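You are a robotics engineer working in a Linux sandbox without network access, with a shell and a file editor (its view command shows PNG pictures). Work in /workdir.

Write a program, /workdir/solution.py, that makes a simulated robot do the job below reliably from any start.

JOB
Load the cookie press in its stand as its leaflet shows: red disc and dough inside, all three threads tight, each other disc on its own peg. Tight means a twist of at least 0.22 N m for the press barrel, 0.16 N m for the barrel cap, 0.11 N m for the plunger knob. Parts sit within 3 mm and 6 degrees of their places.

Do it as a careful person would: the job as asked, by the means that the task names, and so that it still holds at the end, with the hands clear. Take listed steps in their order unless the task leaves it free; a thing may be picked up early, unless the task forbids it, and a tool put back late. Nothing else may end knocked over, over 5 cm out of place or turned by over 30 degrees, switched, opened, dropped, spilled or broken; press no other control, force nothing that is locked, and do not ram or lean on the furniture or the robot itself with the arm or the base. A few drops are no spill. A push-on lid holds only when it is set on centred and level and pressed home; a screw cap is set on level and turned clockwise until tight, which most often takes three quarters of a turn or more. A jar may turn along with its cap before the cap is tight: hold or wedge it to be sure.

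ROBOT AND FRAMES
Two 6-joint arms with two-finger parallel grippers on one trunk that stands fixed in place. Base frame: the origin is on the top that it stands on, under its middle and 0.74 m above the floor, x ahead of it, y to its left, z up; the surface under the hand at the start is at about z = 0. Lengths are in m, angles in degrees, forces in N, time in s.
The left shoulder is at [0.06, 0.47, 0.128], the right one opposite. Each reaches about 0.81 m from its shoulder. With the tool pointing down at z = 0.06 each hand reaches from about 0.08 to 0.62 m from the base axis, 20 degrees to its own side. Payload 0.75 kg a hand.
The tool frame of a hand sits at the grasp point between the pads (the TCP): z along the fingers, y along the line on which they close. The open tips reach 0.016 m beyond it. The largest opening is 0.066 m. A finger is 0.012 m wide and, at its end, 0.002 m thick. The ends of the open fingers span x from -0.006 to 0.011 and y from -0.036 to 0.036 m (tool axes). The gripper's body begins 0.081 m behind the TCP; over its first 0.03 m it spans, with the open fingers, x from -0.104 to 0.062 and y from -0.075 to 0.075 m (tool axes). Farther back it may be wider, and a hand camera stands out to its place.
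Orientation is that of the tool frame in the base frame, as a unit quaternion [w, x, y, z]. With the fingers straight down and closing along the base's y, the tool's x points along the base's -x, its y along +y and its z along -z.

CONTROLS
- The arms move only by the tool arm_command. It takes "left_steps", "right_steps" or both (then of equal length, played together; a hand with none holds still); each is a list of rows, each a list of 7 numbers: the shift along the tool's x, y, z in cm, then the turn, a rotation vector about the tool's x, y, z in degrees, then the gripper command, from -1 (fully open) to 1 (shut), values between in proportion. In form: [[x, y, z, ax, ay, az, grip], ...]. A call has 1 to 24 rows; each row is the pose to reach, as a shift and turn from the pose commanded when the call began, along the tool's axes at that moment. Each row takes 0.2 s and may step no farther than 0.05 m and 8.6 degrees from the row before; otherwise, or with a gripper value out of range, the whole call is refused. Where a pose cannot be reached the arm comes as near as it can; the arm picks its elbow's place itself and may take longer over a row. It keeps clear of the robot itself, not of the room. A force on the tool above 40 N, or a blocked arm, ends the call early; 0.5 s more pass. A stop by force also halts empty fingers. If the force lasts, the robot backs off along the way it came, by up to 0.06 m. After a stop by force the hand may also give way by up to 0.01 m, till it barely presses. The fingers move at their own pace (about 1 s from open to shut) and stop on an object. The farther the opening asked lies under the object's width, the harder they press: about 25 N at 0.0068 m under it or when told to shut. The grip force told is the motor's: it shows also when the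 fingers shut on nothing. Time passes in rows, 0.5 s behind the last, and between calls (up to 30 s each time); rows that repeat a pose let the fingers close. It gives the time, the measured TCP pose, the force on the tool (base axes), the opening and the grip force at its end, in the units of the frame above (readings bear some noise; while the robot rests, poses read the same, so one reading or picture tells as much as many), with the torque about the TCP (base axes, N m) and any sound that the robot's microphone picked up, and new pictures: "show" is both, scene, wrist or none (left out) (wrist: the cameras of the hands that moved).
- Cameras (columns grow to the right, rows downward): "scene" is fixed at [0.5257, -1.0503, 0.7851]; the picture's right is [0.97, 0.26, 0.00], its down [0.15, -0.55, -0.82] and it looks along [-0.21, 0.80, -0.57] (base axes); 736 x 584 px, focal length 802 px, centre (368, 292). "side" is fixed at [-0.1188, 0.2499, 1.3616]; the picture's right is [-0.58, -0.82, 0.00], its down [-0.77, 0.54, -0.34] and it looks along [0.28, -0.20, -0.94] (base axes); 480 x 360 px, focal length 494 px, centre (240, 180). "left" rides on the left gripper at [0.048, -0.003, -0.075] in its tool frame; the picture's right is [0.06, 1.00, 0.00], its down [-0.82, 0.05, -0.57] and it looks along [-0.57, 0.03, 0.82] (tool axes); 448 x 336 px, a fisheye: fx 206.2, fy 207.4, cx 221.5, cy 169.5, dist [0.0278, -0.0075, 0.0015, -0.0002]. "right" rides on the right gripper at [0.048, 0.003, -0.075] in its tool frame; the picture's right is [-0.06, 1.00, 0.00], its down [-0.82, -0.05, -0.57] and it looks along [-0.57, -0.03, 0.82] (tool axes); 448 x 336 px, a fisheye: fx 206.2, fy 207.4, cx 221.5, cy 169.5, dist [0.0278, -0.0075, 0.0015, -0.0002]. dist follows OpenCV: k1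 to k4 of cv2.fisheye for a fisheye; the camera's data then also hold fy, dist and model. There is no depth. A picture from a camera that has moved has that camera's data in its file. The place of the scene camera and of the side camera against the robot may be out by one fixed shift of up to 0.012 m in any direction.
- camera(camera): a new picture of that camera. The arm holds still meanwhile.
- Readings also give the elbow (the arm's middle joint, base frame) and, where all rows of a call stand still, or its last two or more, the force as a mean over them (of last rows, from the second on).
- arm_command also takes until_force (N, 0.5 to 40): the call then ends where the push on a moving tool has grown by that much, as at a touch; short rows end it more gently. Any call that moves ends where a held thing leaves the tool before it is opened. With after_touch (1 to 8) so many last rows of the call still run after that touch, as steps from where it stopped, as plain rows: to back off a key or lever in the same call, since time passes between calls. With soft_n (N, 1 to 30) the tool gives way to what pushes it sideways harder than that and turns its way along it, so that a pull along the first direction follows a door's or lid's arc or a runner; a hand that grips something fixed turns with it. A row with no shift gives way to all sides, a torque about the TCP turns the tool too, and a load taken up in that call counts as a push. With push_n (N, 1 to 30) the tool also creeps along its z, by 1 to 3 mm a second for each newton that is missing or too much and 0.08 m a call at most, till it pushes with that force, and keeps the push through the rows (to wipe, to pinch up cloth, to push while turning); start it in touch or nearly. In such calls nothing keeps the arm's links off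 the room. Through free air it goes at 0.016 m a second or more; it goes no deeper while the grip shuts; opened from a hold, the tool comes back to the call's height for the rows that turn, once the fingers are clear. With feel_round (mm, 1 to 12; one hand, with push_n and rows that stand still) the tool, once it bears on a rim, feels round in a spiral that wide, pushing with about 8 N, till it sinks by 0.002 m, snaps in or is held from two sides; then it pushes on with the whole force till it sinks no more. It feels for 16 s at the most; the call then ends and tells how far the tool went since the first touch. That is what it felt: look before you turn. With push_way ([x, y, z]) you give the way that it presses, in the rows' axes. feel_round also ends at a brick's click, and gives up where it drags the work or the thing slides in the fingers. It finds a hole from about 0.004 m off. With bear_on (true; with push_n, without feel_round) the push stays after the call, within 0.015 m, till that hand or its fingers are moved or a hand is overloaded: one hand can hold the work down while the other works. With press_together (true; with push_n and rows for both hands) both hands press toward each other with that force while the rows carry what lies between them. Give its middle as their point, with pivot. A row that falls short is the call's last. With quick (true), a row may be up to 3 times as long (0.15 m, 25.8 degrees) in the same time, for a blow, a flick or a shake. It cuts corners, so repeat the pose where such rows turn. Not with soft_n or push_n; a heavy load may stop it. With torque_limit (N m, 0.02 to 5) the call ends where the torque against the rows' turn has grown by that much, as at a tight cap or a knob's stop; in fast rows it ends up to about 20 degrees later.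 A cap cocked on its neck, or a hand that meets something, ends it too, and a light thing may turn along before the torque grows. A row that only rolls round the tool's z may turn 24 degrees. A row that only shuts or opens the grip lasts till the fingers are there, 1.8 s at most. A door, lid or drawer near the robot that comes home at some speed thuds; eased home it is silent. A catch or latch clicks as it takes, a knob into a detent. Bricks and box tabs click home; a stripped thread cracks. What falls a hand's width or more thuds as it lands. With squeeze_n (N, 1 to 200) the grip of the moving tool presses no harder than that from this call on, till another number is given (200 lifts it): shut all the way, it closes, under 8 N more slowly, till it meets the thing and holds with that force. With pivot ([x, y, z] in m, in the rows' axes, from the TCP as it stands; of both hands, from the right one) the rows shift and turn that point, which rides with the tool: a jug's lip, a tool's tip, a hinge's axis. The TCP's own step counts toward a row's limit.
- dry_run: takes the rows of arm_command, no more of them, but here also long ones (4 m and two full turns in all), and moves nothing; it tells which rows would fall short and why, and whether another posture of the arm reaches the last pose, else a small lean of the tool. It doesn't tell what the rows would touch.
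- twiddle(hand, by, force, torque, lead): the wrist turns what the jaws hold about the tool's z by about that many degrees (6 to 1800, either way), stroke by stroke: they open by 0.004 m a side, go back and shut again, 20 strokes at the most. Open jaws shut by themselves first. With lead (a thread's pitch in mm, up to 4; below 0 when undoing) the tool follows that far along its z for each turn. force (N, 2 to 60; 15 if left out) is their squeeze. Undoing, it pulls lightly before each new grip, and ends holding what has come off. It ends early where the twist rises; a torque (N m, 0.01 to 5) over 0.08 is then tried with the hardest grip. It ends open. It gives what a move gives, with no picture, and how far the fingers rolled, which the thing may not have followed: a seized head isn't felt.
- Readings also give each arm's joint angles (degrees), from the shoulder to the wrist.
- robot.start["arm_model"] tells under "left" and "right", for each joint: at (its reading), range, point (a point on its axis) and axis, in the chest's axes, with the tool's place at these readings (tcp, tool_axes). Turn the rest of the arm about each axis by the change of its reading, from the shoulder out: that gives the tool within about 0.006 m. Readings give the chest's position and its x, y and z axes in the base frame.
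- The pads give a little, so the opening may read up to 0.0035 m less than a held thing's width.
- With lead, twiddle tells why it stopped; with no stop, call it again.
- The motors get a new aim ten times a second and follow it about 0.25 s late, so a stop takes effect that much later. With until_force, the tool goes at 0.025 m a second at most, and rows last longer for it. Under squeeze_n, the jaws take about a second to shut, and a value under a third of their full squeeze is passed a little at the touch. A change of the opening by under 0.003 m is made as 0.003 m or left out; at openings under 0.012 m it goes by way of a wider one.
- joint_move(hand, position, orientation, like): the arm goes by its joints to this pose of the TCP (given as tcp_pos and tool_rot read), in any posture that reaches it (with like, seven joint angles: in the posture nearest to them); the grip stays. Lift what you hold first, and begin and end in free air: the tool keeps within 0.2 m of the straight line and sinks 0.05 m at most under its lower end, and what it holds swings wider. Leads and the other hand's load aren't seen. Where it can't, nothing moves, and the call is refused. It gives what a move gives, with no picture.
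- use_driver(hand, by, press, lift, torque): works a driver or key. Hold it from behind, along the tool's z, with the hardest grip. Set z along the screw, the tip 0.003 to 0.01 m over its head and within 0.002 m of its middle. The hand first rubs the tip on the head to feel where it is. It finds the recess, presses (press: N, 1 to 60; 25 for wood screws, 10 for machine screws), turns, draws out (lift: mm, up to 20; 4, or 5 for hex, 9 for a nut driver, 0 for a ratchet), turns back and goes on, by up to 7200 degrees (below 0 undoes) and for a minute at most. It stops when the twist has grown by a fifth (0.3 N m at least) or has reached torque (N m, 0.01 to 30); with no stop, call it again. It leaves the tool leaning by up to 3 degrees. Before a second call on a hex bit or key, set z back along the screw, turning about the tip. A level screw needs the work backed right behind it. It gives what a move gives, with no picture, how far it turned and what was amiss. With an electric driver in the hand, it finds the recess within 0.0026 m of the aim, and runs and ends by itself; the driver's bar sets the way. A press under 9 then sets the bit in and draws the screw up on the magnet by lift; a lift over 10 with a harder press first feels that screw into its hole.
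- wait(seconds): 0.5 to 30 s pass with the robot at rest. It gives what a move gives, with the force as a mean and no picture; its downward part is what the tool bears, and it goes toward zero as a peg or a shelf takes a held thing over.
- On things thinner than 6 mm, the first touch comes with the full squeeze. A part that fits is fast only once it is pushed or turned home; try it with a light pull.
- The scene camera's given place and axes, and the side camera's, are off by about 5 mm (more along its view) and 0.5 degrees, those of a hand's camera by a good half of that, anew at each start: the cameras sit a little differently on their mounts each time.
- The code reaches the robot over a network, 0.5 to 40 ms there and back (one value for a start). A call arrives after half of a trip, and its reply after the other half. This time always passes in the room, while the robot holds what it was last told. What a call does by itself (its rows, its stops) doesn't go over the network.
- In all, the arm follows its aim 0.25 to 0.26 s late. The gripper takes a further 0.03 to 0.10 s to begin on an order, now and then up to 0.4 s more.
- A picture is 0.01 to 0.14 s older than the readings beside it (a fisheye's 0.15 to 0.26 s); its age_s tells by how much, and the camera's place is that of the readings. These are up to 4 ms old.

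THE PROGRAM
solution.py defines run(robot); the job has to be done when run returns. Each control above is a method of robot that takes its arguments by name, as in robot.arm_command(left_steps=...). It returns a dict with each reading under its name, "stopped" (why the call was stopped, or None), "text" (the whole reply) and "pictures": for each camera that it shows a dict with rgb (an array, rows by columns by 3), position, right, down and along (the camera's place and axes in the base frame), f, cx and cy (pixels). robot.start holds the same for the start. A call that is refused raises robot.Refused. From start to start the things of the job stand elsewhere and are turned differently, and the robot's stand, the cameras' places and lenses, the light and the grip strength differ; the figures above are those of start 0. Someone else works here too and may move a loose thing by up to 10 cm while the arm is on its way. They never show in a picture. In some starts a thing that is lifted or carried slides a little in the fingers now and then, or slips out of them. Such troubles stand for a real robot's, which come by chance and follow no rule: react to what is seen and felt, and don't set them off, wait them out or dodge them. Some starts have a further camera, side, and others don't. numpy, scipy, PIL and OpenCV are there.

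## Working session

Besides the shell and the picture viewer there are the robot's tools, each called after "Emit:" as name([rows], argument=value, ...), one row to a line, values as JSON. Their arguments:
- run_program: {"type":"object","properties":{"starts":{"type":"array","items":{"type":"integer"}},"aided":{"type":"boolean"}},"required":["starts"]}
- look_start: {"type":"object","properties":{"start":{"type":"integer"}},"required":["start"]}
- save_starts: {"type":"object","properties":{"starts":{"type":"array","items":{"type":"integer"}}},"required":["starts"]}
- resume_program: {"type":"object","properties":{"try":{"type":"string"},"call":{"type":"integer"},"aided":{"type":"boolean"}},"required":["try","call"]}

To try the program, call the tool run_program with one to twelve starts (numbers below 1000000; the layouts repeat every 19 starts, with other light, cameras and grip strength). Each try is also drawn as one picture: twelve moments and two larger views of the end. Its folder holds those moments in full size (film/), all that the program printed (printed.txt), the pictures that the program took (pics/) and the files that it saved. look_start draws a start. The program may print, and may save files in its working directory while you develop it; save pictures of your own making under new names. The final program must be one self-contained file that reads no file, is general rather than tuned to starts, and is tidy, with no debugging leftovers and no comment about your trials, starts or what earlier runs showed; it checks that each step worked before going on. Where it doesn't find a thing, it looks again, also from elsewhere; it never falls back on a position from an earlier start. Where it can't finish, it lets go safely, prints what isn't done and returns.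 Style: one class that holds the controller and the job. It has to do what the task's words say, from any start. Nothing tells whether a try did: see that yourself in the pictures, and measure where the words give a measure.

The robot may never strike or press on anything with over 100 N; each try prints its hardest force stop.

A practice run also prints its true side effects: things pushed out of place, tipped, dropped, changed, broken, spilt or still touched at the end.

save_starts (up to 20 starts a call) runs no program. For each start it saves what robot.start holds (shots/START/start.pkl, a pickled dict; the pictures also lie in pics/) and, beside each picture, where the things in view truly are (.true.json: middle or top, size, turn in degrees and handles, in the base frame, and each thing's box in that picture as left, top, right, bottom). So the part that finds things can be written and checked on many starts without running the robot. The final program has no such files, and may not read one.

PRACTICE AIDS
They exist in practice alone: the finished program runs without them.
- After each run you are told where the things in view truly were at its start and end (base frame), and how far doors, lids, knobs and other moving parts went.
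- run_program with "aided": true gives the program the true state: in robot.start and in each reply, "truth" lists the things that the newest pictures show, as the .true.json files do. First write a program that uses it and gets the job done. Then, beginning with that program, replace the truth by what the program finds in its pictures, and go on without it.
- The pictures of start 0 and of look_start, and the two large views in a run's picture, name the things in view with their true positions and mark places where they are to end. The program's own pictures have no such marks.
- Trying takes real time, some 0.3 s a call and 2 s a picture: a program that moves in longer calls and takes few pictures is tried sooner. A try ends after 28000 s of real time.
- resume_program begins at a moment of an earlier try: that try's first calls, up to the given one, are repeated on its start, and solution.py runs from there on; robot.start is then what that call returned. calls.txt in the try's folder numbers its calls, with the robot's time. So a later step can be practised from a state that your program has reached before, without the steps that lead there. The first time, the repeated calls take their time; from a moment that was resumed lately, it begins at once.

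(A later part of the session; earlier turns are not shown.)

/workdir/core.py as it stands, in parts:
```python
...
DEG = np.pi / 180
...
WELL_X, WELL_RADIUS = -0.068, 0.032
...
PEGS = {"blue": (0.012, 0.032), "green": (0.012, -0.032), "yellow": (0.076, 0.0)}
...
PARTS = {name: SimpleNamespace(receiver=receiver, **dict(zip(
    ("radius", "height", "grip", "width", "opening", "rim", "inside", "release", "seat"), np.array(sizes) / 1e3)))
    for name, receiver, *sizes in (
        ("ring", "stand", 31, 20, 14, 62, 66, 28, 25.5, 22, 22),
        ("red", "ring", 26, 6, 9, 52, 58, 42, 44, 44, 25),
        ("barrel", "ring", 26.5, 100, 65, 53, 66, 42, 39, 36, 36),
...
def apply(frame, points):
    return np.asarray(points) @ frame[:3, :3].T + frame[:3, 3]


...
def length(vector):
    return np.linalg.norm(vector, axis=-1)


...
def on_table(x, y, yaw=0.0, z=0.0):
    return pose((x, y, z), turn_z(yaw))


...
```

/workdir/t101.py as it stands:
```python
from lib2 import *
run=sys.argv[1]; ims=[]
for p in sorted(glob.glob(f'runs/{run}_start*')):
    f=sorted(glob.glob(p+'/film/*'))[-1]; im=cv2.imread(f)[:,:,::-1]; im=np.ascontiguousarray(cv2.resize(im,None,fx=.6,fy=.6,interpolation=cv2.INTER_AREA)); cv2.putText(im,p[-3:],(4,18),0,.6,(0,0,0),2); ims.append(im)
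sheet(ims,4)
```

Emit:
run_program(starts=[176,177,178,179,181,182,183,184,185,186,187,206])

```text
start 176: the program ran to its end; ended at 1562 s after 1137 calls; force stops 0; side effects: none; picture: runs/109_start176/film.png
truly, at the start (base frame, m): press stand middle [0.297, -0.053, 0.028], turned -95.0 degrees; nose ring middle [0.449, 0.263, 0.01], turned -160.0 degrees; blue disc middle [0.212, -0.289, 0.016], turned -89.0 degrees; red disc middle [0.286, -0.288, 0.016], turned -89.0 degrees; green disc middle [0.36, -0.286, 0.016], turned -89.0 degrees; yellow disc middle [0.434, -0.284, 0.016], turned -89.0 degrees; chilled dough log middle [0.232, 0.307, 0.034], turned -70.0 degrees; press plunger middle [0.367, 0.38, 0.045], turned -3.0 degrees; press barrel middle [0.127, 0.042, 0.026], turned -98.0 degrees; barrel cap middle [0.438, -0.09, 0.009], turned -146.0 degrees; plunger knob middle [0.428, 0.092, 0.016], turned 14.0 degrees; ribbed drainer middle [0.323, -0.287, 0.007], turned -89.0 degrees; white saucer middle [0.232, 0.307, 0.007], turned -70.0 degrees; press leaflet middle [0.612, 0.062, 0.133], turned -89.0 degrees; cake pillar middle [0.357, -0.53, 0.05], turned -90.0 degrees; sugar bee middle [0.305, -0.53, 0.038], turned 0.0 degrees
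truly, at the end (base frame, m): press stand middle [0.294, -0.058, 0.028], turned -94.0 degrees; nose ring middle [0.297, 0.01, 0.032], turned 156.0 degrees; blue disc middle [0.324, -0.072, 0.041], turned -153.0 degrees; red disc middle [0.297, 0.009, 0.028], turned -72.0 degrees; green disc middle [0.261, -0.067, 0.041], turned 85.0 degrees; yellow disc middle [0.288, -0.132, 0.041], turned -63.0 degrees; chilled dough log middle [0.298, 0.009, 0.061], turned -68.0 degrees; press plunger middle [0.297, 0.011, 0.136], turned 86.0 degrees; press barrel middle [0.297, 0.01, 0.081], turned -82.0 degrees; barrel cap middle [0.297, 0.01, 0.128], turned 33.0 degrees; plunger knob middle [0.297, 0.011, 0.185], turned 136.0 degrees; sugar bee middle [0.305, -0.53, 0.038], turned 0.0 degrees; sugar bee middle [0.253, -0.53, 0.038], turned 0.0 degrees; cake pillar middle [0.357, -0.53, 0.05], turned -90.0 degrees; sugar bee middle [0.305, -0.585, 0.038], turned 0.0 degrees; sugar bee middle [0.253, -0.585, 0.038], turned 0.0 degrees
The cookie press is loaded.

start 177: the program ran to its end; ended at 1538 s after 1133 calls; force stops 0; side effects: none; picture: runs/109_start177/film.png
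truly, at the start (base frame, m): press stand middle [0.321, -0.058, 0.028], turned 16.0 degrees; nose ring middle [0.04, 0.137, 0.01], turned 18.0 degrees; blue disc middle [0.088, -0.23, 0.016], turned -97.0 degrees; red disc middle [0.161, -0.239, 0.016], turned -97.0 degrees; green disc middle [0.235, -0.248, 0.016], turned -97.0 degrees; yellow disc middle [0.308, -0.256, 0.016], turned -97.0 degrees; chilled dough log middle [0.241, 0.235, 0.034], turned -85.0 degrees; press plunger middle [0.418, 0.241, 0.045], turned -28.0 degrees; press barrel middle [0.222, 0.378, 0.026], turned -125.0 degrees; barrel cap middle [0.381, 0.114, 0.009], turned -34.0 degrees; plunger knob middle [0.113, -0.035, 0.016], turned -75.0 degrees; white saucer middle [0.241, 0.235, 0.007], turned -85.0 degrees; ribbed drainer middle [0.198, -0.243, 0.007], turned -97.0 degrees; press leaflet middle [0.576, -0.017, 0.133], turned -90.0 degrees; cake pillar middle [0.307, -0.58, 0.05], turned -90.0 degrees; sugar bee middle [0.255, -0.58, 0.038], turned 0.0 degrees
truly, at the end (base frame, m): press stand middle [0.321, -0.055, 0.028], turned 15.0 degrees; nose ring middle [0.254, -0.073, 0.032], turned -24.0 degrees; blue disc middle [0.323, -0.02, 0.041], turned -36.0 degrees; red disc middle [0.253, -0.073, 0.028], turned -70.0 degrees; green disc middle [0.341, -0.083, 0.041], turned -156.0 degrees; yellow disc middle [0.395, -0.035, 0.041], turned -66.0 degrees; chilled dough log middle [0.252, -0.074, 0.061], turned -100.0 degrees; press plunger middle [0.254, -0.073, 0.136], turned 85.0 degrees; press barrel middle [0.254, -0.073, 0.081], turned 30.0 degrees; barrel cap middle [0.254, -0.073, 0.128], turned 91.0 degrees; plunger knob middle [0.254, -0.073, 0.185], turned 54.0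 degrees; cake pillar middle [0.307, -0.58, 0.05], turned -90.0 degrees; sugar bee middle [0.255, -0.58, 0.038], turned 0.0 degrees; sugar bee middle [0.203, -0.58, 0.038], turned 0.0 degrees; cake pillar middle [0.307, -0.635, 0.05], turned -90.0 degrees; sugar bee middle [0.255, -0.635, 0.038], turned 0.0 degrees
Trying again: the barrel's thread did not catch, so its other end goes down.
The cookie press is loaded.

start 178: the program ran to its end; ended at 1702 s after 1263 calls; force stops 0; side effects: none; picture: runs/109_start178/film.png
truly, at the start (base frame, m): press stand middle [0.373, 0.019, 0.028], turned -170.0 degrees; nose ring middle [0.271, 0.182, 0.01], turned -169.0 degrees; blue disc middle [0.236, -0.232, 0.016], turned -84.0 degrees; red disc middle [0.31, -0.224, 0.016], turned -84.0 degrees; green disc middle [0.384, -0.216, 0.016], turned -84.0 degrees; yellow disc middle [0.457, -0.207, 0.016], turned -84.0 degrees; chilled dough log middle [0.249, 0.329, 0.034], turned -88.0 degrees; press plunger middle [0.485, 0.273, 0.045], turned -108.0 degrees; press barrel middle [0.137, -0.009, 0.026], turned -109.0 degrees; barrel cap middle [0.457, 0.16, 0.009], turned 68.0 degrees; plunger knob middle [0.4, -0.107, 0.016], turned -96.0 degrees; ribbed drainer middle [0.347, -0.22, 0.007], turned -84.0 degrees; press leaflet middle [0.618, 0.013, 0.133], turned -89.0 degrees; white saucer middle [0.249, 0.329, 0.007], turned -88.0 degrees; sugar bee middle [0.305, -0.53, 0.038], turned 0.0 degrees; cake pillar middle [0.357, -0.53, 0.05], turned -90.0 degrees
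truly, at the end (base frame, m): press stand middle [0.38, 0.022, 0.028], turned -170.0 degrees; nose ring middle [0.448, 0.035, 0.032], turned 179.0 degrees; blue disc middle [0.375, -0.012, 0.041], turned 137.0 degrees; red disc middle [0.447, 0.034, 0.028], turned 129.0 degrees; green disc middle [0.364, 0.053, 0.041], turned -72.0 degrees; yellow disc middle [0.305, 0.009, 0.041], turned -73.0 degrees; chilled dough log middle [0.45, 0.035, 0.061], turned -85.0 degrees; press plunger middle [0.447, 0.035, 0.136], turned 28.0 degrees; press barrel middle [0.448, 0.035, 0.081], turned -64.0 degrees; barrel cap middle [0.448, 0.035, 0.128], turned -114.0 degrees; plunger knob middle [0.447, 0.035, 0.185], turned 56.0 degrees; sugar bee middle [0.253, -0.53, 0.038], turned 0.0 degrees; sugar bee middle [0.305, -0.53, 0.038], turned 0.0 degrees; cake pillar middle [0.357, -0.53, 0.05], turned -90.0 degrees; sugar bee middle [0.253, -0.585, 0.038], turned 0.0 degrees; sugar bee middle [0.305, -0.585, 0.038], turned 0.0 degrees
Trying again: the barrel part slipped from the fingers.
The cookie press is loaded.

start 179: the program ran to its end; ended at 1688 s after 1232 calls; force stops 0; side effects: none; picture: runs/109_start179/film.png
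truly, at the start (base frame, m): press stand middle [0.392, -0.106, 0.028], turned 175.0 degrees; nose ring middle [0.457, 0.223, 0.01], turned -145.0 degrees; blue disc middle [0.205, -0.253, 0.016], turned -87.0 degrees; red disc middle [0.279, -0.249, 0.016], turned -87.0 degrees; green disc middle [0.353, -0.245, 0.016], turned -87.0 degrees; yellow disc middle [0.427, -0.24, 0.016], turned -87.0 degrees; chilled dough log middle [0.282, 0.306, 0.034], turned -88.0 degrees; press plunger middle [0.341, 0.054, 0.045], turned -178.0 degrees; press barrel middle [0.207, 0.002, 0.026], turned 57.0 degrees; barrel cap middle [0.355, 0.133, 0.009], turned -100.0 degrees; plunger knob middle [0.132, 0.119, 0.016], turned -107.0 degrees; ribbed drainer middle [0.316, -0.247, 0.007], turned -87.0 degrees; white saucer middle [0.282, 0.306, 0.007], turned -88.0 degrees; press leaflet middle [0.634, 0.02, 0.133], turned -90.0 degrees; cake pillar middle [0.357, -0.53, 0.05], turned -90.0 degrees; sugar bee middle [0.305, -0.53, 0.038], turned 0.0 degrees
truly, at the end (base frame, m): press stand middle [0.391, -0.097, 0.028], turned 177.0 degrees; nose ring middle [0.459, -0.101, 0.032], turned 42.0 degrees; blue disc middle [0.377, -0.13, 0.041], turned 46.0 degrees; red disc middle [0.459, -0.102, 0.028], turned -87.0 degrees; green disc middle [0.381, -0.064, 0.041], turned 0.0 degrees; yellow disc middle [0.314, -0.093, 0.041], turned -90.0 degrees; chilled dough log middle [0.461, -0.101, 0.061], turned 47.0 degrees; press plunger middle [0.459, -0.101, 0.136], turned -23.0 degrees; press barrel middle [0.459, -0.101, 0.081], turned 25.0 degrees; barrel cap middle [0.459, -0.101, 0.128], turned 41.0 degrees; plunger knob middle [0.459, -0.101, 0.185], turned 26.0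 degrees; sugar bee middle [0.305, -0.53, 0.038], turned 0.0 degrees; sugar bee middle [0.253, -0.53, 0.038], turned 0.0 degrees; cake pillar middle [0.357, -0.53, 0.05], turned -90.0 degrees; sugar bee middle [0.305, -0.585, 0.038], turned 0.0 degrees; sugar bee middle [0.253, -0.585, 0.038], turned 0.0 degrees
Trying again: the red part slipped from the fingers.
The cookie press is loaded.

start 181: the program ran to its end; ended at 1822 s after 1334 calls; force stops 0; side effects: none; picture: runs/109_start181/film.png
truly, at the start (base frame, m): press stand middle [0.167, -0.076, 0.028], turned -93.0 degrees; nose ring middle [0.151, 0.126, 0.01], turned 83.0 degrees; blue disc middle [0.115, -0.25, 0.016], turned -100.0 degrees; red disc middle [0.188, -0.263, 0.016], turned -100.0 degrees; green disc middle [0.26, -0.277, 0.016], turned -100.0 degrees; yellow disc middle [0.333, -0.29, 0.016], turned -100.0 degrees; chilled dough log middle [0.2, 0.245, 0.034], turned -106.0 degrees; press plunger middle [0.3, -0.167, 0.045], turned 164.0 degrees; press barrel middle [0.393, 0.234, 0.026], turned -15.0 degrees; barrel cap middle [0.361, -0.078, 0.009], turned -6.0 degrees; plunger knob middle [0.365, 0.133, 0.016], turned -128.0 degrees; white saucer middle [0.2, 0.245, 0.007], turned -106.0 degrees; ribbed drainer middle [0.224, -0.27, 0.007], turned -100.0 degrees; press leaflet middle [0.584, -0.03, 0.133], turned -90.0 degrees
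truly, at the end (base frame, m): press stand middle [0.165, -0.084, 0.028], turned -92.0 degrees; nose ring middle [0.166, -0.016, 0.032], turned 38.0 degrees; blue disc middle [0.197, -0.098, 0.041], turned 93.0 degrees; red disc middle [0.167, -0.018, 0.028], turned -57.0 degrees; green disc middle [0.133, -0.093, 0.041], turned 92.0 degrees; yellow disc middle [0.162, -0.16, 0.041], turned -57.0 degrees; chilled dough log middle [0.167, -0.019, 0.061], turned -129.0 degrees; press plunger middle [0.166, -0.017, 0.136], turned -20.0 degrees; press barrel middle [0.166, -0.016, 0.081], turned -93.0 degrees; barrel cap middle [0.166, -0.016, 0.128], turned -169.0 degrees; plunger knob middle [0.166, -0.017, 0.185], turned -7.0 degrees; cake pillar middle [0.307, -0.58, 0.05], turned -90.0 degrees; sugar bee middle [0.255, -0.58, 0.038], turned 0.0 degrees; sugar bee middle [0.203, -0.58, 0.038], turned 0.0 degrees; ribbed drainer middle [0.224, -0.271, 0.007], turned -100.0 degrees; cake pillar middle [0.307, -0.635, 0.05], turned -90.0 degrees
Trying again: the ring part does not sit in its place.
Trying again: the ring part does not sit in its place.
Trying again: the red part slipped from the fingers.
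Trying again: the barrel part slipped from the fingers.
Trying again: the barrel's thread did not catch, so its other end goes down.
Trying again: the cap part is not in its place.
The cookie press is loaded.

start 182: the program ran to its end; ended at 1502 s after 1095 calls; force stops 0; side effects: none; picture: runs/109_start182/film.png
truly, at the start (base frame, m): press stand middle [0.291, -0.025, 0.028], turned -90.0 degrees; nose ring middle [0.11, 0.094, 0.01], turned 129.0 degrees; blue disc middle [0.331, -0.27, 0.016], turned -86.0 degrees; red disc middle [0.405, -0.265, 0.016], turned -86.0 degrees; green disc middle [0.479, -0.259, 0.016], turned -86.0 degrees; yellow disc middle [0.553, -0.254, 0.016], turned -86.0 degrees; chilled dough log middle [0.177, 0.259, 0.034], turned -91.0 degrees; press plunger middle [0.417, 0.217, 0.045], turned -175.0 degrees; press barrel middle [0.58, 0.308, 0.026], turned -4.0 degrees; barrel cap middle [0.446, 0.101, 0.009], turned -70.0 degrees; plunger knob middle [0.443, -0.114, 0.016], turned 74.0 degrees; ribbed drainer middle [0.442, -0.262, 0.007], turned -86.0 degrees; white saucer middle [0.177, 0.259, 0.007], turned -91.0 degrees; press leaflet middle [0.626, 0.012, 0.133], turned -92.0 degrees; sugar bee middle [0.305, -0.53, 0.038], turned 0.0 degrees; cake pillar middle [0.357, -0.53, 0.05], turned -90.0 degrees
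truly, at the end (base frame, m): press stand middle [0.292, -0.028, 0.028], turned -90.0 degrees; nose ring middle [0.291, 0.039, 0.032], turned 135.0 degrees; blue disc middle [0.323, -0.04, 0.041], turned -145.0 degrees; red disc middle [0.292, 0.039, 0.028], turned -75.0 degrees; green disc middle [0.26, -0.039, 0.041], turned 137.0 degrees; yellow disc middle [0.292, -0.104, 0.041], turned -55.0 degrees; chilled dough log middle [0.289, 0.039, 0.061], turned -98.0 degrees; press plunger middle [0.291, 0.04, 0.136], turned -56.0 degrees; press barrel middle [0.291, 0.039, 0.081], turned -82.0 degrees; barrel cap middle [0.291, 0.039, 0.128], turned 94.0 degrees; plunger knob middle [0.291, 0.04, 0.185], turned -109.0 degrees; sugar bee middle [0.253, -0.53, 0.038], turned 0.0 degrees; sugar bee middle [0.305, -0.53, 0.038], turned 0.0 degrees; cake pillar middle [0.357, -0.53, 0.05], turned -90.0 degrees; sugar bee middle [0.253, -0.585, 0.038], turned 0.0 degrees; sugar bee middle [0.305, -0.585, 0.038], turned 0.0 degrees
Trying again: the barrel's thread did not catch, so its other end goes down.
Trying again: the green part slipped from the fingers.
The cookie press is loaded.

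start 183: the program ran to its end; ended at 1818 s after 1325 calls; force stops 4, the hardest at 50 N; side effects: none; picture: runs/109_start183/film.png
truly, at the start (base frame, m): press stand middle [0.254, -0.075, 0.028], turned 151.0 degrees; nose ring middle [0.207, 0.136, 0.01], turned 82.0 degrees; blue disc middle [0.193, -0.282, 0.016], turned -92.0 degrees; red disc middle [0.267, -0.284, 0.016], turned -92.0 degrees; green disc middle [0.341, -0.286, 0.016], turned -92.0 degrees; yellow disc middle [0.414, -0.289, 0.016], turned -92.0 degrees; chilled dough log middle [0.331, 0.341, 0.034], turned -61.0 degrees; press plunger middle [0.469, -0.084, 0.045], turned 41.0 degrees; press barrel middle [0.433, 0.136, 0.026], turned -3.0 degrees; barrel cap middle [0.295, 0.17, 0.009], turned 104.0 degrees; plunger knob middle [0.459, 0.299, 0.016], turned 31.0 degrees; ribbed drainer middle [0.304, -0.285, 0.007], turned -92.0 degrees; white saucer middle [0.331, 0.341, 0.007], turned -61.0 degrees; press leaflet middle [0.634, 0.02, 0.133], turned -90.0 degrees
truly, at the end (base frame, m): press stand middle [0.256, -0.072, 0.028], turned 153.0 degrees; nose ring middle [0.316, -0.103, 0.032], turned 61.0 degrees; blue disc middle [0.23, -0.094, 0.041], turned 15.0 degrees; red disc middle [0.317, -0.104, 0.028], turned -100.0 degrees; green disc middle [0.26, -0.037, 0.041], turned -28.0 degrees; yellow disc middle [0.188, -0.037, 0.041], turned 2.0 degrees; chilled dough log middle [0.318, -0.105, 0.061], turned 100.0 degrees; press plunger middle [0.316, -0.104, 0.136], turned -49.0 degrees; press barrel middle [0.316, -0.103, 0.081], turned -86.0 degrees; barrel cap middle [0.316, -0.103, 0.128], turned -98.0 degrees; plunger knob middle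 [0.316, -0.104, 0.185], turned 130.0 degrees; sugar bee middle [0.253, -0.53, 0.038], turned 0.0 degrees; sugar bee middle [0.305, -0.53, 0.038], turned 0.0 degrees; cake pillar middle [0.357, -0.53, 0.05], turned -90.0 degrees; sugar bee middle [0.253, -0.585, 0.038], turned 0.0 degrees; sugar bee middle [0.305, -0.585, 0.038], turned 0.0 degrees
Trying again: the red part slipped from the fingers.
Trying again: the plunger part slipped from the fingers.
Trying again: no hand can get at the plunger part.
Trying again: no hand can get at the plunger part.
Trying again: no hand can get at the plunger part.
Trying again: the plunger part could not be picked up.
The cookie press is loaded.

start 184: the program ran to its end; ended at 1557 s after 1120 calls; force stops 0; side effects: none; picture: runs/109_start184/film.png
truly, at the start (base frame, m): press stand middle [0.241, -0.046, 0.028], turned 9.0 degrees; nose ring middle [0.406, 0.095, 0.01], turned -21.0 degrees; blue disc middle [0.234, -0.275, 0.016], turned -67.0 degrees; red disc middle [0.302, -0.247, 0.016], turned -67.0 degrees; green disc middle [0.371, -0.219, 0.016], turned -67.0 degrees; yellow disc middle [0.439, -0.19, 0.016], turned -67.0 degrees; chilled dough log middle [0.289, 0.189, 0.034], turned -88.0 degrees; press plunger middle [0.448, -0.029, 0.045], turned -17.0 degrees; press barrel middle [0.459, 0.343, 0.026], turned 53.0 degrees; barrel cap middle [0.261, 0.293, 0.009], turned 171.0 degrees; plunger knob middle [0.269, 0.085, 0.016], turned 110.0 degrees; white saucer middle [0.289, 0.189, 0.007], turned -88.0 degrees; ribbed drainer middle [0.336, -0.233, 0.007], turned -67.0 degrees; press leaflet middle [0.626, 0.059, 0.133], turned -91.0 degrees; sugar bee middle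 [0.305, -0.53, 0.038], turned 0.0 degrees; cake pillar middle [0.357, -0.53, 0.05], turned -90.0 degrees
truly, at the end (base frame, m): press stand middle [0.241, -0.044, 0.028], turned 8.0 degrees; nose ring middle [0.173, -0.054, 0.032], turned -53.0 degrees; blue disc middle [0.249, -0.01, 0.041], turned -52.0 degrees; red disc middle [0.174, -0.055, 0.028], turned -42.0 degrees; green disc middle [0.258, -0.074, 0.041], turned -164.0 degrees; yellow disc middle [0.316, -0.033, 0.041], turned -59.0 degrees; chilled dough log middle [0.173, -0.056, 0.061], turned -146.0 degrees; press plunger middle [0.173, -0.054, 0.136], turned 175.0 degrees; press barrel middle [0.173, -0.054, 0.081], turned -77.0 degrees; barrel cap middle [0.173, -0.054, 0.128], turned -69.0 degrees; plunger knob middle [0.173, -0.054, 0.185], turned -103.0 degrees; sugar bee middle [0.305, -0.53, 0.038], turned 0.0 degrees; sugar bee middle [0.253, -0.53, 0.038], turned 0.0 degrees; cake pillar middle [0.357, -0.53, 0.05], turned -90.0 degrees; sugar bee middle [0.305, -0.585, 0.038], turned 0.0 degrees; sugar bee middle [0.253, -0.585, 0.038], turned 0.0 degrees
The cookie press is loaded.

start 185: the program ran to its end; ended at 1521 s after 1091 calls; force stops 0; side effects: none; picture: runs/109_start185/film.png
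truly, at the start (base frame, m): press stand middle [0.192, -0.065, 0.028], turned -65.0 degrees; nose ring middle [0.14, 0.145, 0.01], turned 114.0 degrees; blue disc middle [0.235, -0.277, 0.016], turned -88.0 degrees; red disc middle [0.309, -0.274, 0.016], turned -88.0 degrees; green disc middle [0.383, -0.271, 0.016], turned -88.0 degrees; yellow disc middle [0.457, -0.268, 0.016], turned -88.0 degrees; chilled dough log middle [0.314, 0.242, 0.034], turned -87.0 degrees; press plunger middle [0.437, 0.222, 0.045], turned -118.0 degrees; press barrel middle [0.388, 0.06, 0.026], turned 10.0 degrees; barrel cap middle [0.391, -0.033, 0.009], turned 92.0 degrees; plunger knob middle [0.465, -0.121, 0.016], turned -58.0 degrees; ribbed drainer middle [0.346, -0.272, 0.007], turned -88.0 degrees; white saucer middle [0.314, 0.242, 0.007], turned -87.0 degrees; press leaflet middle [0.612, 0.11, 0.133], turned -88.0 degrees; cake pillar middle [0.357, -0.53, 0.05], turned -90.0 degrees; sugar bee middle [0.305, -0.53, 0.038], turned 0.0 degrees
truly, at the end (base frame, m): press stand middle [0.19, -0.063, 0.028], turned -64.0 degrees; nose ring middle [0.159, -0.002, 0.032], turned 106.0 degrees; blue disc middle [0.224, -0.058, 0.041], turned -122.0 degrees; red disc middle [0.159, -0.002, 0.028], turned -46.0 degrees; green disc middle [0.167, -0.087, 0.041], turned 118.0 degrees; yellow disc middle [0.222, -0.132, 0.041], turned -32.0 degrees; chilled dough log middle [0.161, -0.002, 0.061], turned -122.0 degrees; press plunger middle [0.158, -0.002, 0.136], turned -7.0 degrees; press barrel middle [0.159, -0.002, 0.081], turned -76.0 degrees; barrel cap middle [0.159, -0.002, 0.128], turned -19.0 degrees; plunger knob middle [0.158, -0.002, 0.185], turned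 130.0 degrees; sugar bee middle [0.305, -0.53, 0.038], turned 0.0 degrees; sugar bee middle [0.253, -0.53, 0.038], turned 0.0 degrees; cake pillar middle [0.357, -0.53, 0.05], turned -90.0 degrees; sugar bee middle [0.305, -0.585, 0.038], turned 0.0 degrees; sugar bee middle [0.253, -0.585, 0.038], turned 0.0 degrees
Trying again: the barrel's thread did not catch, so its other end goes down.
The cookie press is loaded.

start 186: the program ran to its end; ended at 1574 s after 1126 calls; force stops 0; side effects: none; picture: runs/109_start186/film.png
truly, at the start (base frame, m): press stand middle [0.206, -0.07, 0.028], turned -90.0 degrees; nose ring middle [0.335, -0.163, 0.01], turned -145.0 degrees; blue disc middle [0.02, -0.279, 0.016], turned -104.0 degrees; red disc middle [0.091, -0.297, 0.016], turned -104.0 degrees; green disc middle [0.163, -0.314, 0.016], turned -104.0 degrees; yellow disc middle [0.235, -0.332, 0.016], turned -104.0 degrees; chilled dough log middle [0.116, 0.228, 0.034], turned -88.0 degrees; press plunger middle [0.068, 0.101, 0.045], turned -39.0 degrees; press barrel middle [0.251, 0.124, 0.026], turned 123.0 degrees; barrel cap middle [0.388, 0.33, 0.009], turned 131.0 degrees; plunger knob middle [0.096, -0.068, 0.016], turned -101.0 degrees; cake pillar middle [0.257, -0.58, 0.05], turned -90.0 degrees; honeycomb plate middle [0.36, -0.635, 0.037], turned -90.0 degrees; cake pillar middle [0.257, -0.635, 0.05], turned -90.0 degrees; sugar bee middle [0.205, -0.58, 0.038], turned 0.0 degrees; sugar bee middle [0.205, -0.635, 0.038], turned 0.0 degrees
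truly, at the end (base frame, m): press stand middle [0.206, -0.073, 0.028], turned -90.0 degrees; nose ring middle [0.205, -0.006, 0.032], turned -130.0 degrees; blue disc middle [0.238, -0.086, 0.041], turned 92.0 degrees; red disc middle [0.204, -0.007, 0.028], turned -175.0 degrees; green disc middle [0.174, -0.086, 0.041], turned 91.0 degrees; yellow disc middle [0.206, -0.148, 0.041], turned -59.0 degrees; chilled dough log middle [0.206, -0.008, 0.061], turned -90.0 degrees; press plunger middle [0.205, -0.007, 0.136], turned 117.0 degrees; press barrel middle [0.205, -0.006, 0.081], turned -101.0 degrees; barrel cap middle [0.205, -0.006, 0.128], turned -100.0 degrees; plunger knob middle [0.205, -0.007, 0.185], turned 160.0 degrees; cake pillar middle [0.257, -0.58, 0.05], turned -90.0 degrees; sugar bee middle [0.205, -0.58, 0.038], turned 0.0 degrees; sugar bee middle [0.153, -0.58, 0.038], turned 0.0 degrees; cake pillar middle [0.257, -0.635, 0.05], turned -90.0 degrees; sugar bee middle [0.205, -0.635, 0.038], turned 0.0 degrees
Trying again: the barrel's thread did not catch, so its other end goes down.
The cookie press is loaded.

start 187: the program ran to its end; ended at 1540 s after 1162 calls; force stops 0; side effects: none; picture: runs/109_start187/film.png
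truly, at the start (base frame, m): press stand middle [0.21, -0.078, 0.028], turned 27.0 degrees; nose ring middle [0.162, 0.102, 0.01], turned 164.0 degrees; blue disc middle [0.124, -0.266, 0.016], turned -94.0 degrees; red disc middle [0.198, -0.271, 0.016], turned -94.0 degrees; green disc middle [0.272, -0.277, 0.016], turned -94.0 degrees; yellow disc middle [0.345, -0.282, 0.016], turned -94.0 degrees; chilled dough log middle [0.243, 0.25, 0.034], turned -110.0 degrees; press plunger middle [0.378, 0.404, 0.045], turned -1.0 degrees; press barrel middle [0.095, 0.29, 0.026], turned -85.0 degrees; barrel cap middle [0.391, 0.117, 0.009], turned 7.0 degrees; plunger knob middle [0.383, -0.092, 0.016], turned 169.0 degrees; white saucer middle [0.243, 0.25, 0.007], turned -110.0 degrees; press leaflet middle [0.572, -0.017, 0.133], turned -91.0 degrees; ribbed drainer middle [0.235, -0.274, 0.007], turned -94.0 degrees; cake pillar middle [0.307, -0.53, 0.05], turned -90.0 degrees; sugar bee middle [0.255, -0.53, 0.038], turned 0.0 degrees
truly, at the end (base frame, m): press stand middle [0.212, -0.076, 0.028], turned 27.0 degrees; nose ring middle [0.151, -0.106, 0.032], turned 151.0 degrees; blue disc middle [0.208, -0.041, 0.041], turned -38.0 degrees; red disc middle [0.152, -0.107, 0.028], turned -60.0 degrees; green disc middle [0.237, -0.099, 0.041], turned -83.0 degrees; yellow disc middle [0.28, -0.041, 0.041], turned -67.0 degrees; chilled dough log middle [0.152, -0.107, 0.061], turned -137.0 degrees; press plunger middle [0.15, -0.106, 0.136], turned 98.0 degrees; press barrel middle [0.151, -0.106, 0.081], turned -102.0 degrees; barrel cap middle [0.151, -0.106, 0.128], turned -169.0 degrees; plunger knob middle [0.15, -0.106, 0.185], turned -43.0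 degrees; cake pillar middle [0.307, -0.53, 0.05], turned -90.0 degrees; sugar bee middle [0.255, -0.53, 0.038], turned 0.0 degrees; sugar bee middle [0.203, -0.53, 0.038], turned 0.0 degrees; cake pillar middle [0.307, -0.585, 0.05], turned -90.0 degrees; sugar bee middle [0.255, -0.585, 0.038], turned 0.0 degrees
The cookie press is loaded.

start 206: the program ran to its end; ended at 1555 s after 1165 calls; force stops 0; side effects: none; picture: runs/109_start206/film.png
truly, at the start (base frame, m): press stand middle [0.21, -0.078, 0.028], turned 27.0 degrees; nose ring middle [0.162, 0.102, 0.01], turned 164.0 degrees; blue disc middle [0.124, -0.266, 0.016], turned -94.0 degrees; red disc middle [0.198, -0.271, 0.016], turned -94.0 degrees; green disc middle [0.272, -0.277, 0.016], turned -94.0 degrees; yellow disc middle [0.345, -0.282, 0.016], turned -94.0 degrees; chilled dough log middle [0.243, 0.25, 0.034], turned -110.0 degrees; press plunger middle [0.378, 0.404, 0.045], turned -1.0 degrees; press barrel middle [0.095, 0.29, 0.026], turned -85.0 degrees; barrel cap middle [0.391, 0.117, 0.009], turned 7.0 degrees; plunger knob middle [0.383, -0.092, 0.016], turned 169.0 degrees; press leaflet middle [0.572, -0.017, 0.133], turned -91.0 degrees; white saucer middle [0.243, 0.25, 0.007], turned -110.0 degrees; ribbed drainer middle [0.235, -0.274, 0.007], turned -94.0 degrees; cake pillar middle [0.307, -0.53, 0.05], turned -90.0 degrees; sugar bee middle [0.255, -0.53, 0.038], turned 0.0 degrees
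truly, at the end (base frame, m): press stand middle [0.211, -0.078, 0.028], turned 27.0 degrees; nose ring middle [0.15, -0.109, 0.032], turned 140.0 degrees; blue disc middle [0.207, -0.043, 0.041], turned -19.0 degrees; red disc middle [0.15, -0.109, 0.028], turned -54.0 degrees; green disc middle [0.237, -0.101, 0.041], turned -142.0 degrees; yellow disc middle [0.279, -0.044, 0.041], turned -52.0 degrees; chilled dough log middle [0.149, -0.111, 0.061], turned -136.0 degrees; press plunger middle [0.15, -0.11, 0.136], turned 59.0 degrees; press barrel middle [0.15, -0.109, 0.081], turned -96.0 degrees; barrel cap middle [0.15, -0.109, 0.128], turned -162.0 degrees; plunger knob middle [0.15, -0.11, 0.185], turned -55.0 degrees; cake pillar middle [0.307, -0.53, 0.05], turned -90.0 degrees; sugar bee middle [0.255, -0.53, 0.038], turned 0.0 degrees; sugar bee middle [0.203, -0.53, 0.038], turned 0.0 degrees; cake pillar middle [0.307, -0.585, 0.05], turned -90.0 degrees; sugar bee middle [0.255, -0.585, 0.038], turned 0.0 degrees
The cookie press is loaded.
```

```bash
cd /workdir && cp solution.py solution_109.py && cp -r src src_bak_109 && cat t105.py | cut -c1-300 | tail -15; ls runs/109_start183; python3 t101.py 109; grep -n "WELL_X =\|PEGS =\|WELL_X,\? " src/a_head.py
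```

```text
165:(241,-44,8,173,-54,248,-11,173,-55,257,-73,315,-34,173,-56,173,-55,173,-54,173,-54,173,-55),
166:(193,-67,-65,164,-6,226,-64,165,-6,171,-91,226,-136,166,-7,164,-7,164,-6,164,-6,164,-7),
167:(193,-87,-94,197,-20,225,-101,196,-21,161,-97,188,-162,195,-21,196,-20,197,-20,197,-20,196,-20),
168:(211,-77,27,149,-109,206,-43,149,-109,235,-100,279,-43,149,-111,149,-109,149,-109,149,-109,149,-109),
169:(302,-17,-87,298,52,334,-28,298,53,269,-31,306,-92,296,52,298,52,298,52,298,52,298,52),
170:(265,28,-94,270,96,297,14,270,98,233,19,260,-47,271,95,269,97,270,96,270,96,269,97),
171:(207,-62,153,267,-94,182,-86,267,-95,211,-28,139,-28,269,-95,267,-95,267,-94,267,-94,267,-95),
172:(298,-94,-146,354,-57,306,-127,355,-58,271,-76,235,-136,355,-59,354,-57,354,-57,354,-57,354,-57),
173:(314,3,-92,316,72,345,-9,317,72,282,-9,311,-74,318,73,317,73,316,72,316,72,317,73),
174:(304,-26,-93,307,43,336,-38,308,42,271,-37,300,-103,308,41,307,43,307,43,307,43,307,43),
175:(308,30,-89,307,99,341,20,307,99,277,19,309,-44,307,97,306,100,307,99,307,99,306,100)}
N='ring blue red green yellow dough plunger barrel cap knob'.split(); print(N)
for s,d in D.items():
    F=on_table(d[0]/1e3,d[1]/1e3,d[2]*DEG); P=dict(zip(N,np.reshape(d[3:],(-1,2))/1e3))
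    print(s,np.array([length(P[n]-(apply(F,(*PEGS.get(n,(WELL_X,0)),0))[:2] if PARTS[n].receiver=='stand' else P[PARTS[n].receiver])) for n in N]).round(4)*1e3)
calls.txt
film
film.png
pics
printed.txt
solution.py
44:WELL_X, WELL_RADIUS = -0.068, 0.032
46:PEGS = {"blue": (0.012, 0.032), "green": (0.012, -0.032), "yellow": (0.076, 0.0)}
```

View /workdir/runs/109_start183/film.png

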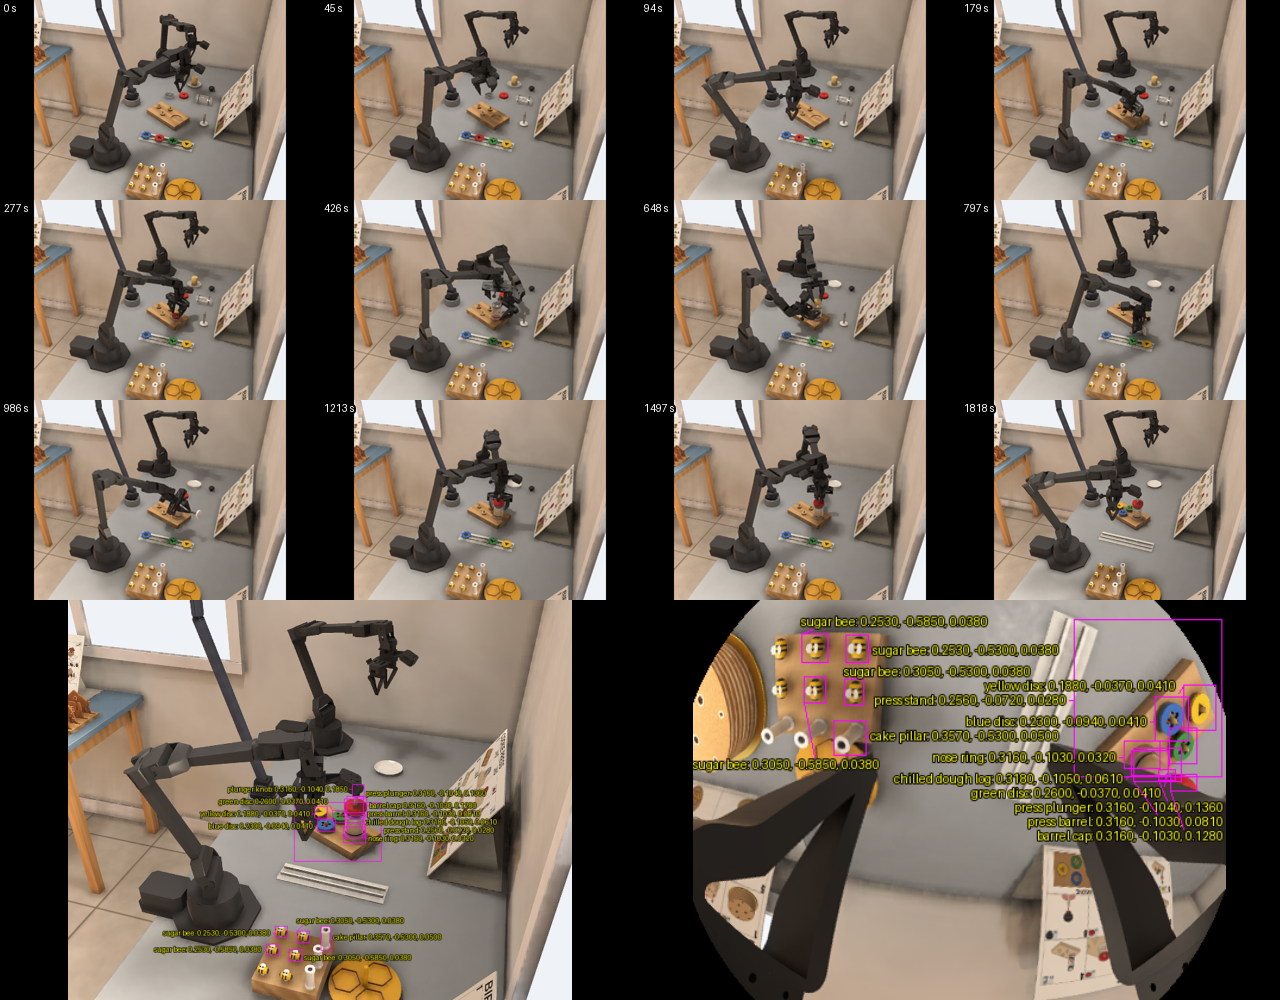

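```bash
cd /workdir && head -2 t105.py | cut -c1-200; cat > t112.py <<'E'
from core import *
np.set_printoptions(suppress=True,linewidth=200)
D={176:(294,-58,-94,297,10,324,-72,297,9,261,-67,288,-132,298,9,297,11,297,10,297,10,297,11),
177:(321,-55,15,254,-73,323,-20,253,-73,341,-83,395,-35,252,-74,254,-73,254,-73,254,-73,254,-73),
178:(380,22,-170,448,35,375,-12,447,34,364,53,305,9,450,35,447,35,448,35,448,35,447,35),
179:(391,-97,177,459,-101,377,-130,459,-102,381,-64,314,-93,461,-101,459,-101,459,-101,459,-101,459,-101),
181:(165,-84,-92,166,-16,197,-98,167,-18,133,-93,162,-160,167,-19,166,-17,166,-16,166,-16,166,-17),
182:(292,-28,-90,291,39,323,-40,292,39,260,-39,292,-104,289,39,291,40,291,39,291,39,291,40),
183:(256,-72,153,316,-103,230,-94,317,-104,260,-37,188,-37,318,-105,316,-104,316,-103,316,-103,316,-104),
184:(241,-44,8,173,-54,249,-10,174,-55,258,-74,316,-33,173,-56,173,-54,173,-54,173,-54,173,-54),
185:(190,-63,-64,159,-2,224,-58,159,-2,167,-87,222,-132,161,-2,158,-2,159,-2,159,-2,158,-2),
186:(206,-73,-90,205,-6,238,-86,204,-7,174,-86,206,-148,206,-8,205,-7,205,-6,205,-6,205,-7),
187:(212,-76,27,151,-106,208,-41,152,-107,237,-99,280,-41,152,-107,150,-106,151,-106,151,-106,150,-106),
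206:(211,-78,27,150,-109,207,-43,150,-109,237,-101,279,-44,149,-111,150,-110,150,-109,150,-109,150,-110)}
N='ring blue red green yellow dough plunger barrel cap knob'.split(); print(N)
for s,d in D.items():
    F=on_table(d[0]/1e3,d[1]/1e3,d[2]*DEG); P=dict(zip(N,np.reshape(d[3:],(-1,2))/1e3))
    print(s,np.array([length(P[n]-(apply(F,(*PEGS.get(n,(WELL_X,0)),0))[:2] if PARTS[n].receiver=='stand' else P[PARTS[n].receiver])) for n in N]).round(4)*1e3)
E
python3 t112.py; grep -n -i "force\|stop" runs/109_start183/calls.txt | grep -v until_force | head -20; sed -n 1,8p runs/109_start183/calls.txt | cut -c1-250; sed -n 1,110p src/a_head.py
```

```text
from lib2 import *
D={164:(253,-79,149,310,-114,226,-99,310,-114,259,-45,189,-38,308,-115,310,-114,310,-114,310,-114,310,-114),
['ring', 'blue', 'red', 'green', 'yellow', 'dough', 'plunger', 'barrel', 'cap', 'knob']
176 [1.8 1.1 1.  0.8 1.9 1.4 1.  0.  0.  0. ]
177 [1.4 1.6 1.  0.2 0.7 2.2 0.  0.  0.  0. ]
178 [1.6 1.3 1.4 2.1 0.3 2.  1.  0.  0.  0. ]
179 [0.5 1.7 1.  0.5 1.1 2.  0.  0.  0.  0. ]
181 [1.4 1.  2.2 1.9 0.4 3.2 1.  0.  0.  0. ]
182 [1.4 1.  1.  1.  0.  2.  1.  0.  0.  0. ]
183 [0.6 1.3 1.4 1.1 0.6 2.8 1.  0.  0.  0. ]
184 [0.9 0.9 1.4 0.7 0.5 2.  0.  0.  0.  0. ]
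185 [1.2 1.8 0.  1.  1.5 2.  1.  0.  0.  0. ]
186 [1.4 1.  1.4 1.  1.  2.2 1.  0.  0.  0. ]
187 [1.  1.1 1.4 0.2 0.6 1.4 1.  0.  0.  0. ]
206 [0.4 1.1 0.  0.8 0.6 2.2 1.  0.  0.  0. ]
1 1.7 s joint_move
2 3.1 s joint_move
3 4.1 s wait
4 4.1 s camera
5 5.6 s joint_move
6 6.6 s wait
7 6.6 s camera
8 8.3 s joint_move
"""Load the cookie press as its leaflet shows.

The leaflet's order is: nose ring into the stand, red disc into the ring, barrel, dough,
plunger, cap, knob, and last the blue, green and yellow discs onto their pegs.

The arms' readings are some degrees off, so each arm first calibrates itself on the stand,
whose shape is known. Parts are then found and measured with the hand cameras. Lengths are
in metres and angles in radians; poses are 4 x 4 matrices in the base frame.
"""
from contextlib import contextmanager, suppress
from itertools import product
from types import SimpleNamespace

import cv2
import numpy as np
from scipy.optimize import least_squares
from scipy.spatial.transform import Rotation

DEG = np.pi / 180
UP = np.array([0.0, 0.0, 1.0])

# The arm: its six joints among the seven that are read, and its gripper.
JOINTS = [0, 1, 3, 4, 5, 6]
OPENING = 0.066
PAD = np.array([0.004, 0, 0.010])
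TURNING_PAD = np.array([0.001, 0, 0.010])
CAMERA = np.array([0.048, 0, -0.075])
LEAST_BEND = 9 * DEG
# How far each joint rests from its aim after a falling and after a rising move: with no load,
# and for each metre of the lever on which the arm's weight acts.
BARE_LAG = np.array([[0.2, 0.2, 0.55, 0.2, 0.3, 0.25], [-0.2, -0.28, -0.03, -0.25, -0.18, -0.25]]) * DEG
LOAD_LAG = np.array([[0, 4.3, 1.7, 3.5, 3.8, 0], [0, 1.5, 0, 3.5, 0.4, 0]]) * DEG
# Spheres (x, y, z, radius) in the tool frame; a finger's y counts from its pad.
FINGER_SPHERES = np.array([[4, 2, 10, 4], [2, 7, -8, 9], [0, 13, -28, 16], [8, 17, -50, 20], [-14, 17, -55, 18]]) / 1e3
BODY_SPHERES = np.array([[-6, y, -98, 28] for y in (-50, -25, 0, 25, 50)] + [
    [49, 0, -78, 15], [-85, 0, -112, 31], [-48, 0, -125, 25], [0, 0, -145, 40], [0, 0, -195, 40]]) / 1e3
FINGER_OUTLINE = np.array([[9, 0, 15], [-1, 0, 15], [-27, 7, -52], [-32, 8, -75], [-32, 90, -80], [20, 90, -80],
                           [25, 32, -57], [27, 26, -44], [19.5, 25, -37.5]]) / 1e3
MAST_SPHERES = np.array([[0, 0, 20, 55], [0, 0, 70, 45]] + [[-0.3 * z, 0, 90 + z, 28] for z in range(20, 420, 30)]) / 1e3

# The stand, with x from its well to its end peg.
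STAND_HALF = np.array([0.115, 0.065])
STAND_TOP = 0.0273
WELL_X, WELL_RADIUS = -0.068, 0.032
BOSS_RADIUS, BOSS_TOP, PEG_TOP = 0.014, 0.0378, 0.055
PEGS = {"blue": (0.012, 0.032), "green": (0.012, -0.032), "yellow": (0.076, 0.0)}
DISCS = ("red", *PEGS)

# The parts, in the leaflet's order. A part's frame sits in the middle of its foot, with z along
# its axis. The pads take it at `grip`, where it is `width` wide, and part to `opening` to let go.
# Over the table, its foot meets what receives it at `rim`, has entered below `inside`, is let go
# at `release` and rests at `seat`.
PARTS = {name: SimpleNamespace(receiver=receiver, **dict(zip(
    ("radius", "height", "grip", "width", "opening", "rim", "inside", "release", "seat"), np.array(sizes) / 1e3)))
    for name, receiver, *sizes in (
        ("ring", "stand", 31, 20, 14, 62, 66, 28, 25.5, 22, 22),
        ("red", "ring", 26, 6, 9, 52, 58, 42, 44, 44, 25),
        ("barrel", "ring", 26.5, 100, 65, 53, 66, 42, 39, 36, 36),
        ("dough", "barrel", 21.5, 60, 52, 41, 56, 131, 125, 96, 31),
        ("plunger", "barrel", 23, 90, 68, 12, 40, 131, 125, 91, 91),
        ("cap", "barrel", 31, 17, 9, 62, 66, 131, 128, 124, 124),
        ("knob", "plunger", 20, 31, 21, 40, 56, 181, 181.5, 177, 177),
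        ("blue", "stand", 26, 6, 5, 52, 58, 55, 49, 38, 38),
        ("green", "stand", 26, 6, 5, 52, 58, 55, 49, 38, 38),
        ("yellow", "stand", 26, 6, 5, 52, 58, 55, 49, 38, 38))}
# The turned parts' outlines, as radius and height in mm from foot to top.
PROFILES = {
    "ring": [(30.8, 0), (30.8, 19.6)],
    "barrel": [(26.5, 0), (26.5, 100)],
    "dough": [(18, 0), (21.2, 2.5), (21.3, 57.5), (18, 60)],
    "plunger": [(23, 0), (23, 7), (5.8, 7.5), (5.8, 75.5), (3.6, 77.5), (3.6, 88.5), (2.6, 89.6)],
    "cap": [(30.4, 0), (30.4, 16), (29.6, 17)],
    "knob": [(10.4, 0), (10.5, 9), (18.4, 14), (19.9, 24), (15.8, 29.8)],
    **{name: [(25.2, 0), (25.9, 1), (25.9, 5), (25.2, 6)] for name in DISCS}}
# How a part enters a close fit: its lean, and how far its low edge first keeps off the wall and then dips past the rim.
EASING = {"ring": (12 * DEG, 0.003, 0.0045), "barrel": (12 * DEG, 0.005, 0.009),
          "plunger": (8 * DEG, 0.003, 0.006), "cap": (8 * DEG, 0.003, 0.006)}
# Where a part that doesn't enter is tried in turn, in steps ahead and aside.
GROPING = (0, 0), (0, 0), (1, 0), (-1, 0), (0, 1), (0, -1), (2, 0), (-2, 0), (1, 1), (-1, -1), (1, -1), (-1, 1)
# The angles, in degrees, by which a part that has fallen may be tipped.
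TIPPED = {"ring": (90, 180), "barrel": (0,), "dough": (90,), "plunger": (103,), "cap": (92, 180), "knob": (60, 90, 180)}
SAUCER_FLOOR, DRAINER_TOP = 0.004, 0.013
# Forces in N: the grip that doesn't dent the dough, and the push at which a part is taken to bear.
DOUGH_SQUEEZE, LIGHT_TOUCH = 4, 4.5
# The cap's foot is at this height when its hole meets the tip of the plunger's rod.
ROD_ENTRY = 0.167

# While one hand turns a part by `grip` till a mean of its wrist's `readings` is `torque`, which allows for
# the joints' friction, the other keeps `base` from turning along, at `height`. Tight, the part rests at `seat`.
THREADS = {
    "barrel": SimpleNamespace(grip=0.085, turns=1.5, seat=0.031, torque=0.36, readings=2, base="ring", height=0.039,
                              pad=PAD, leans=(45, 55, 65)),
    "cap": SimpleNamespace(grip=0.009, turns=1.5, seat=0.119, torque=0.3, readings=3, base="barrel", height=0.085,
                           pad=PAD, leans=(70, 78, 85)),
    "knob": SimpleNamespace(grip=0.021, turns=6.0, seat=0.170, torque=0.055, readings=8, base="plunger", height=0.152,
                            pad=PAD - 0.004 * UP, leans=(85, -85))}
RUNNING_TORQUE = 0.33
KNOB_PUSH = 20

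# How far a first guess may be off, as three shifts and three turns: for the stand, for a part that lies loose, seen from afar
# or from near, one that has fallen, one that other pictures have placed, one that sits in the stand, one just put there that
# is upright, cocked or leaning, and one between the pads (tool axes).
STANDING = (0.01, 0.01, 0.0004, 0.003, 0.003, 0.05)
AFAR = (0.005, 0.005, 1e-4, 1e-4, 1e-4, 0.1)
NEAR = (0.005, 0.005, 0.001, 1e-4, 1e-4, 0.1)
FALLEN = (0.008, 0.008, 0.008, 0.2, 0.2, 0.2)
VIEWED = (0.0015, 0.0015, 0.0015, 0.01, 0.01, 0.01)
SEATED = (0.003, 0.003, 0.0007, 0.01, 0.01, 1e-4)
UPRIGHT = (0.001, 0.001, 0.004, 0.005, 0.005, 1e-4)
COCKED = (0.001, 0.001, 0.004, 0.06, 0.06, 1e-4)
```

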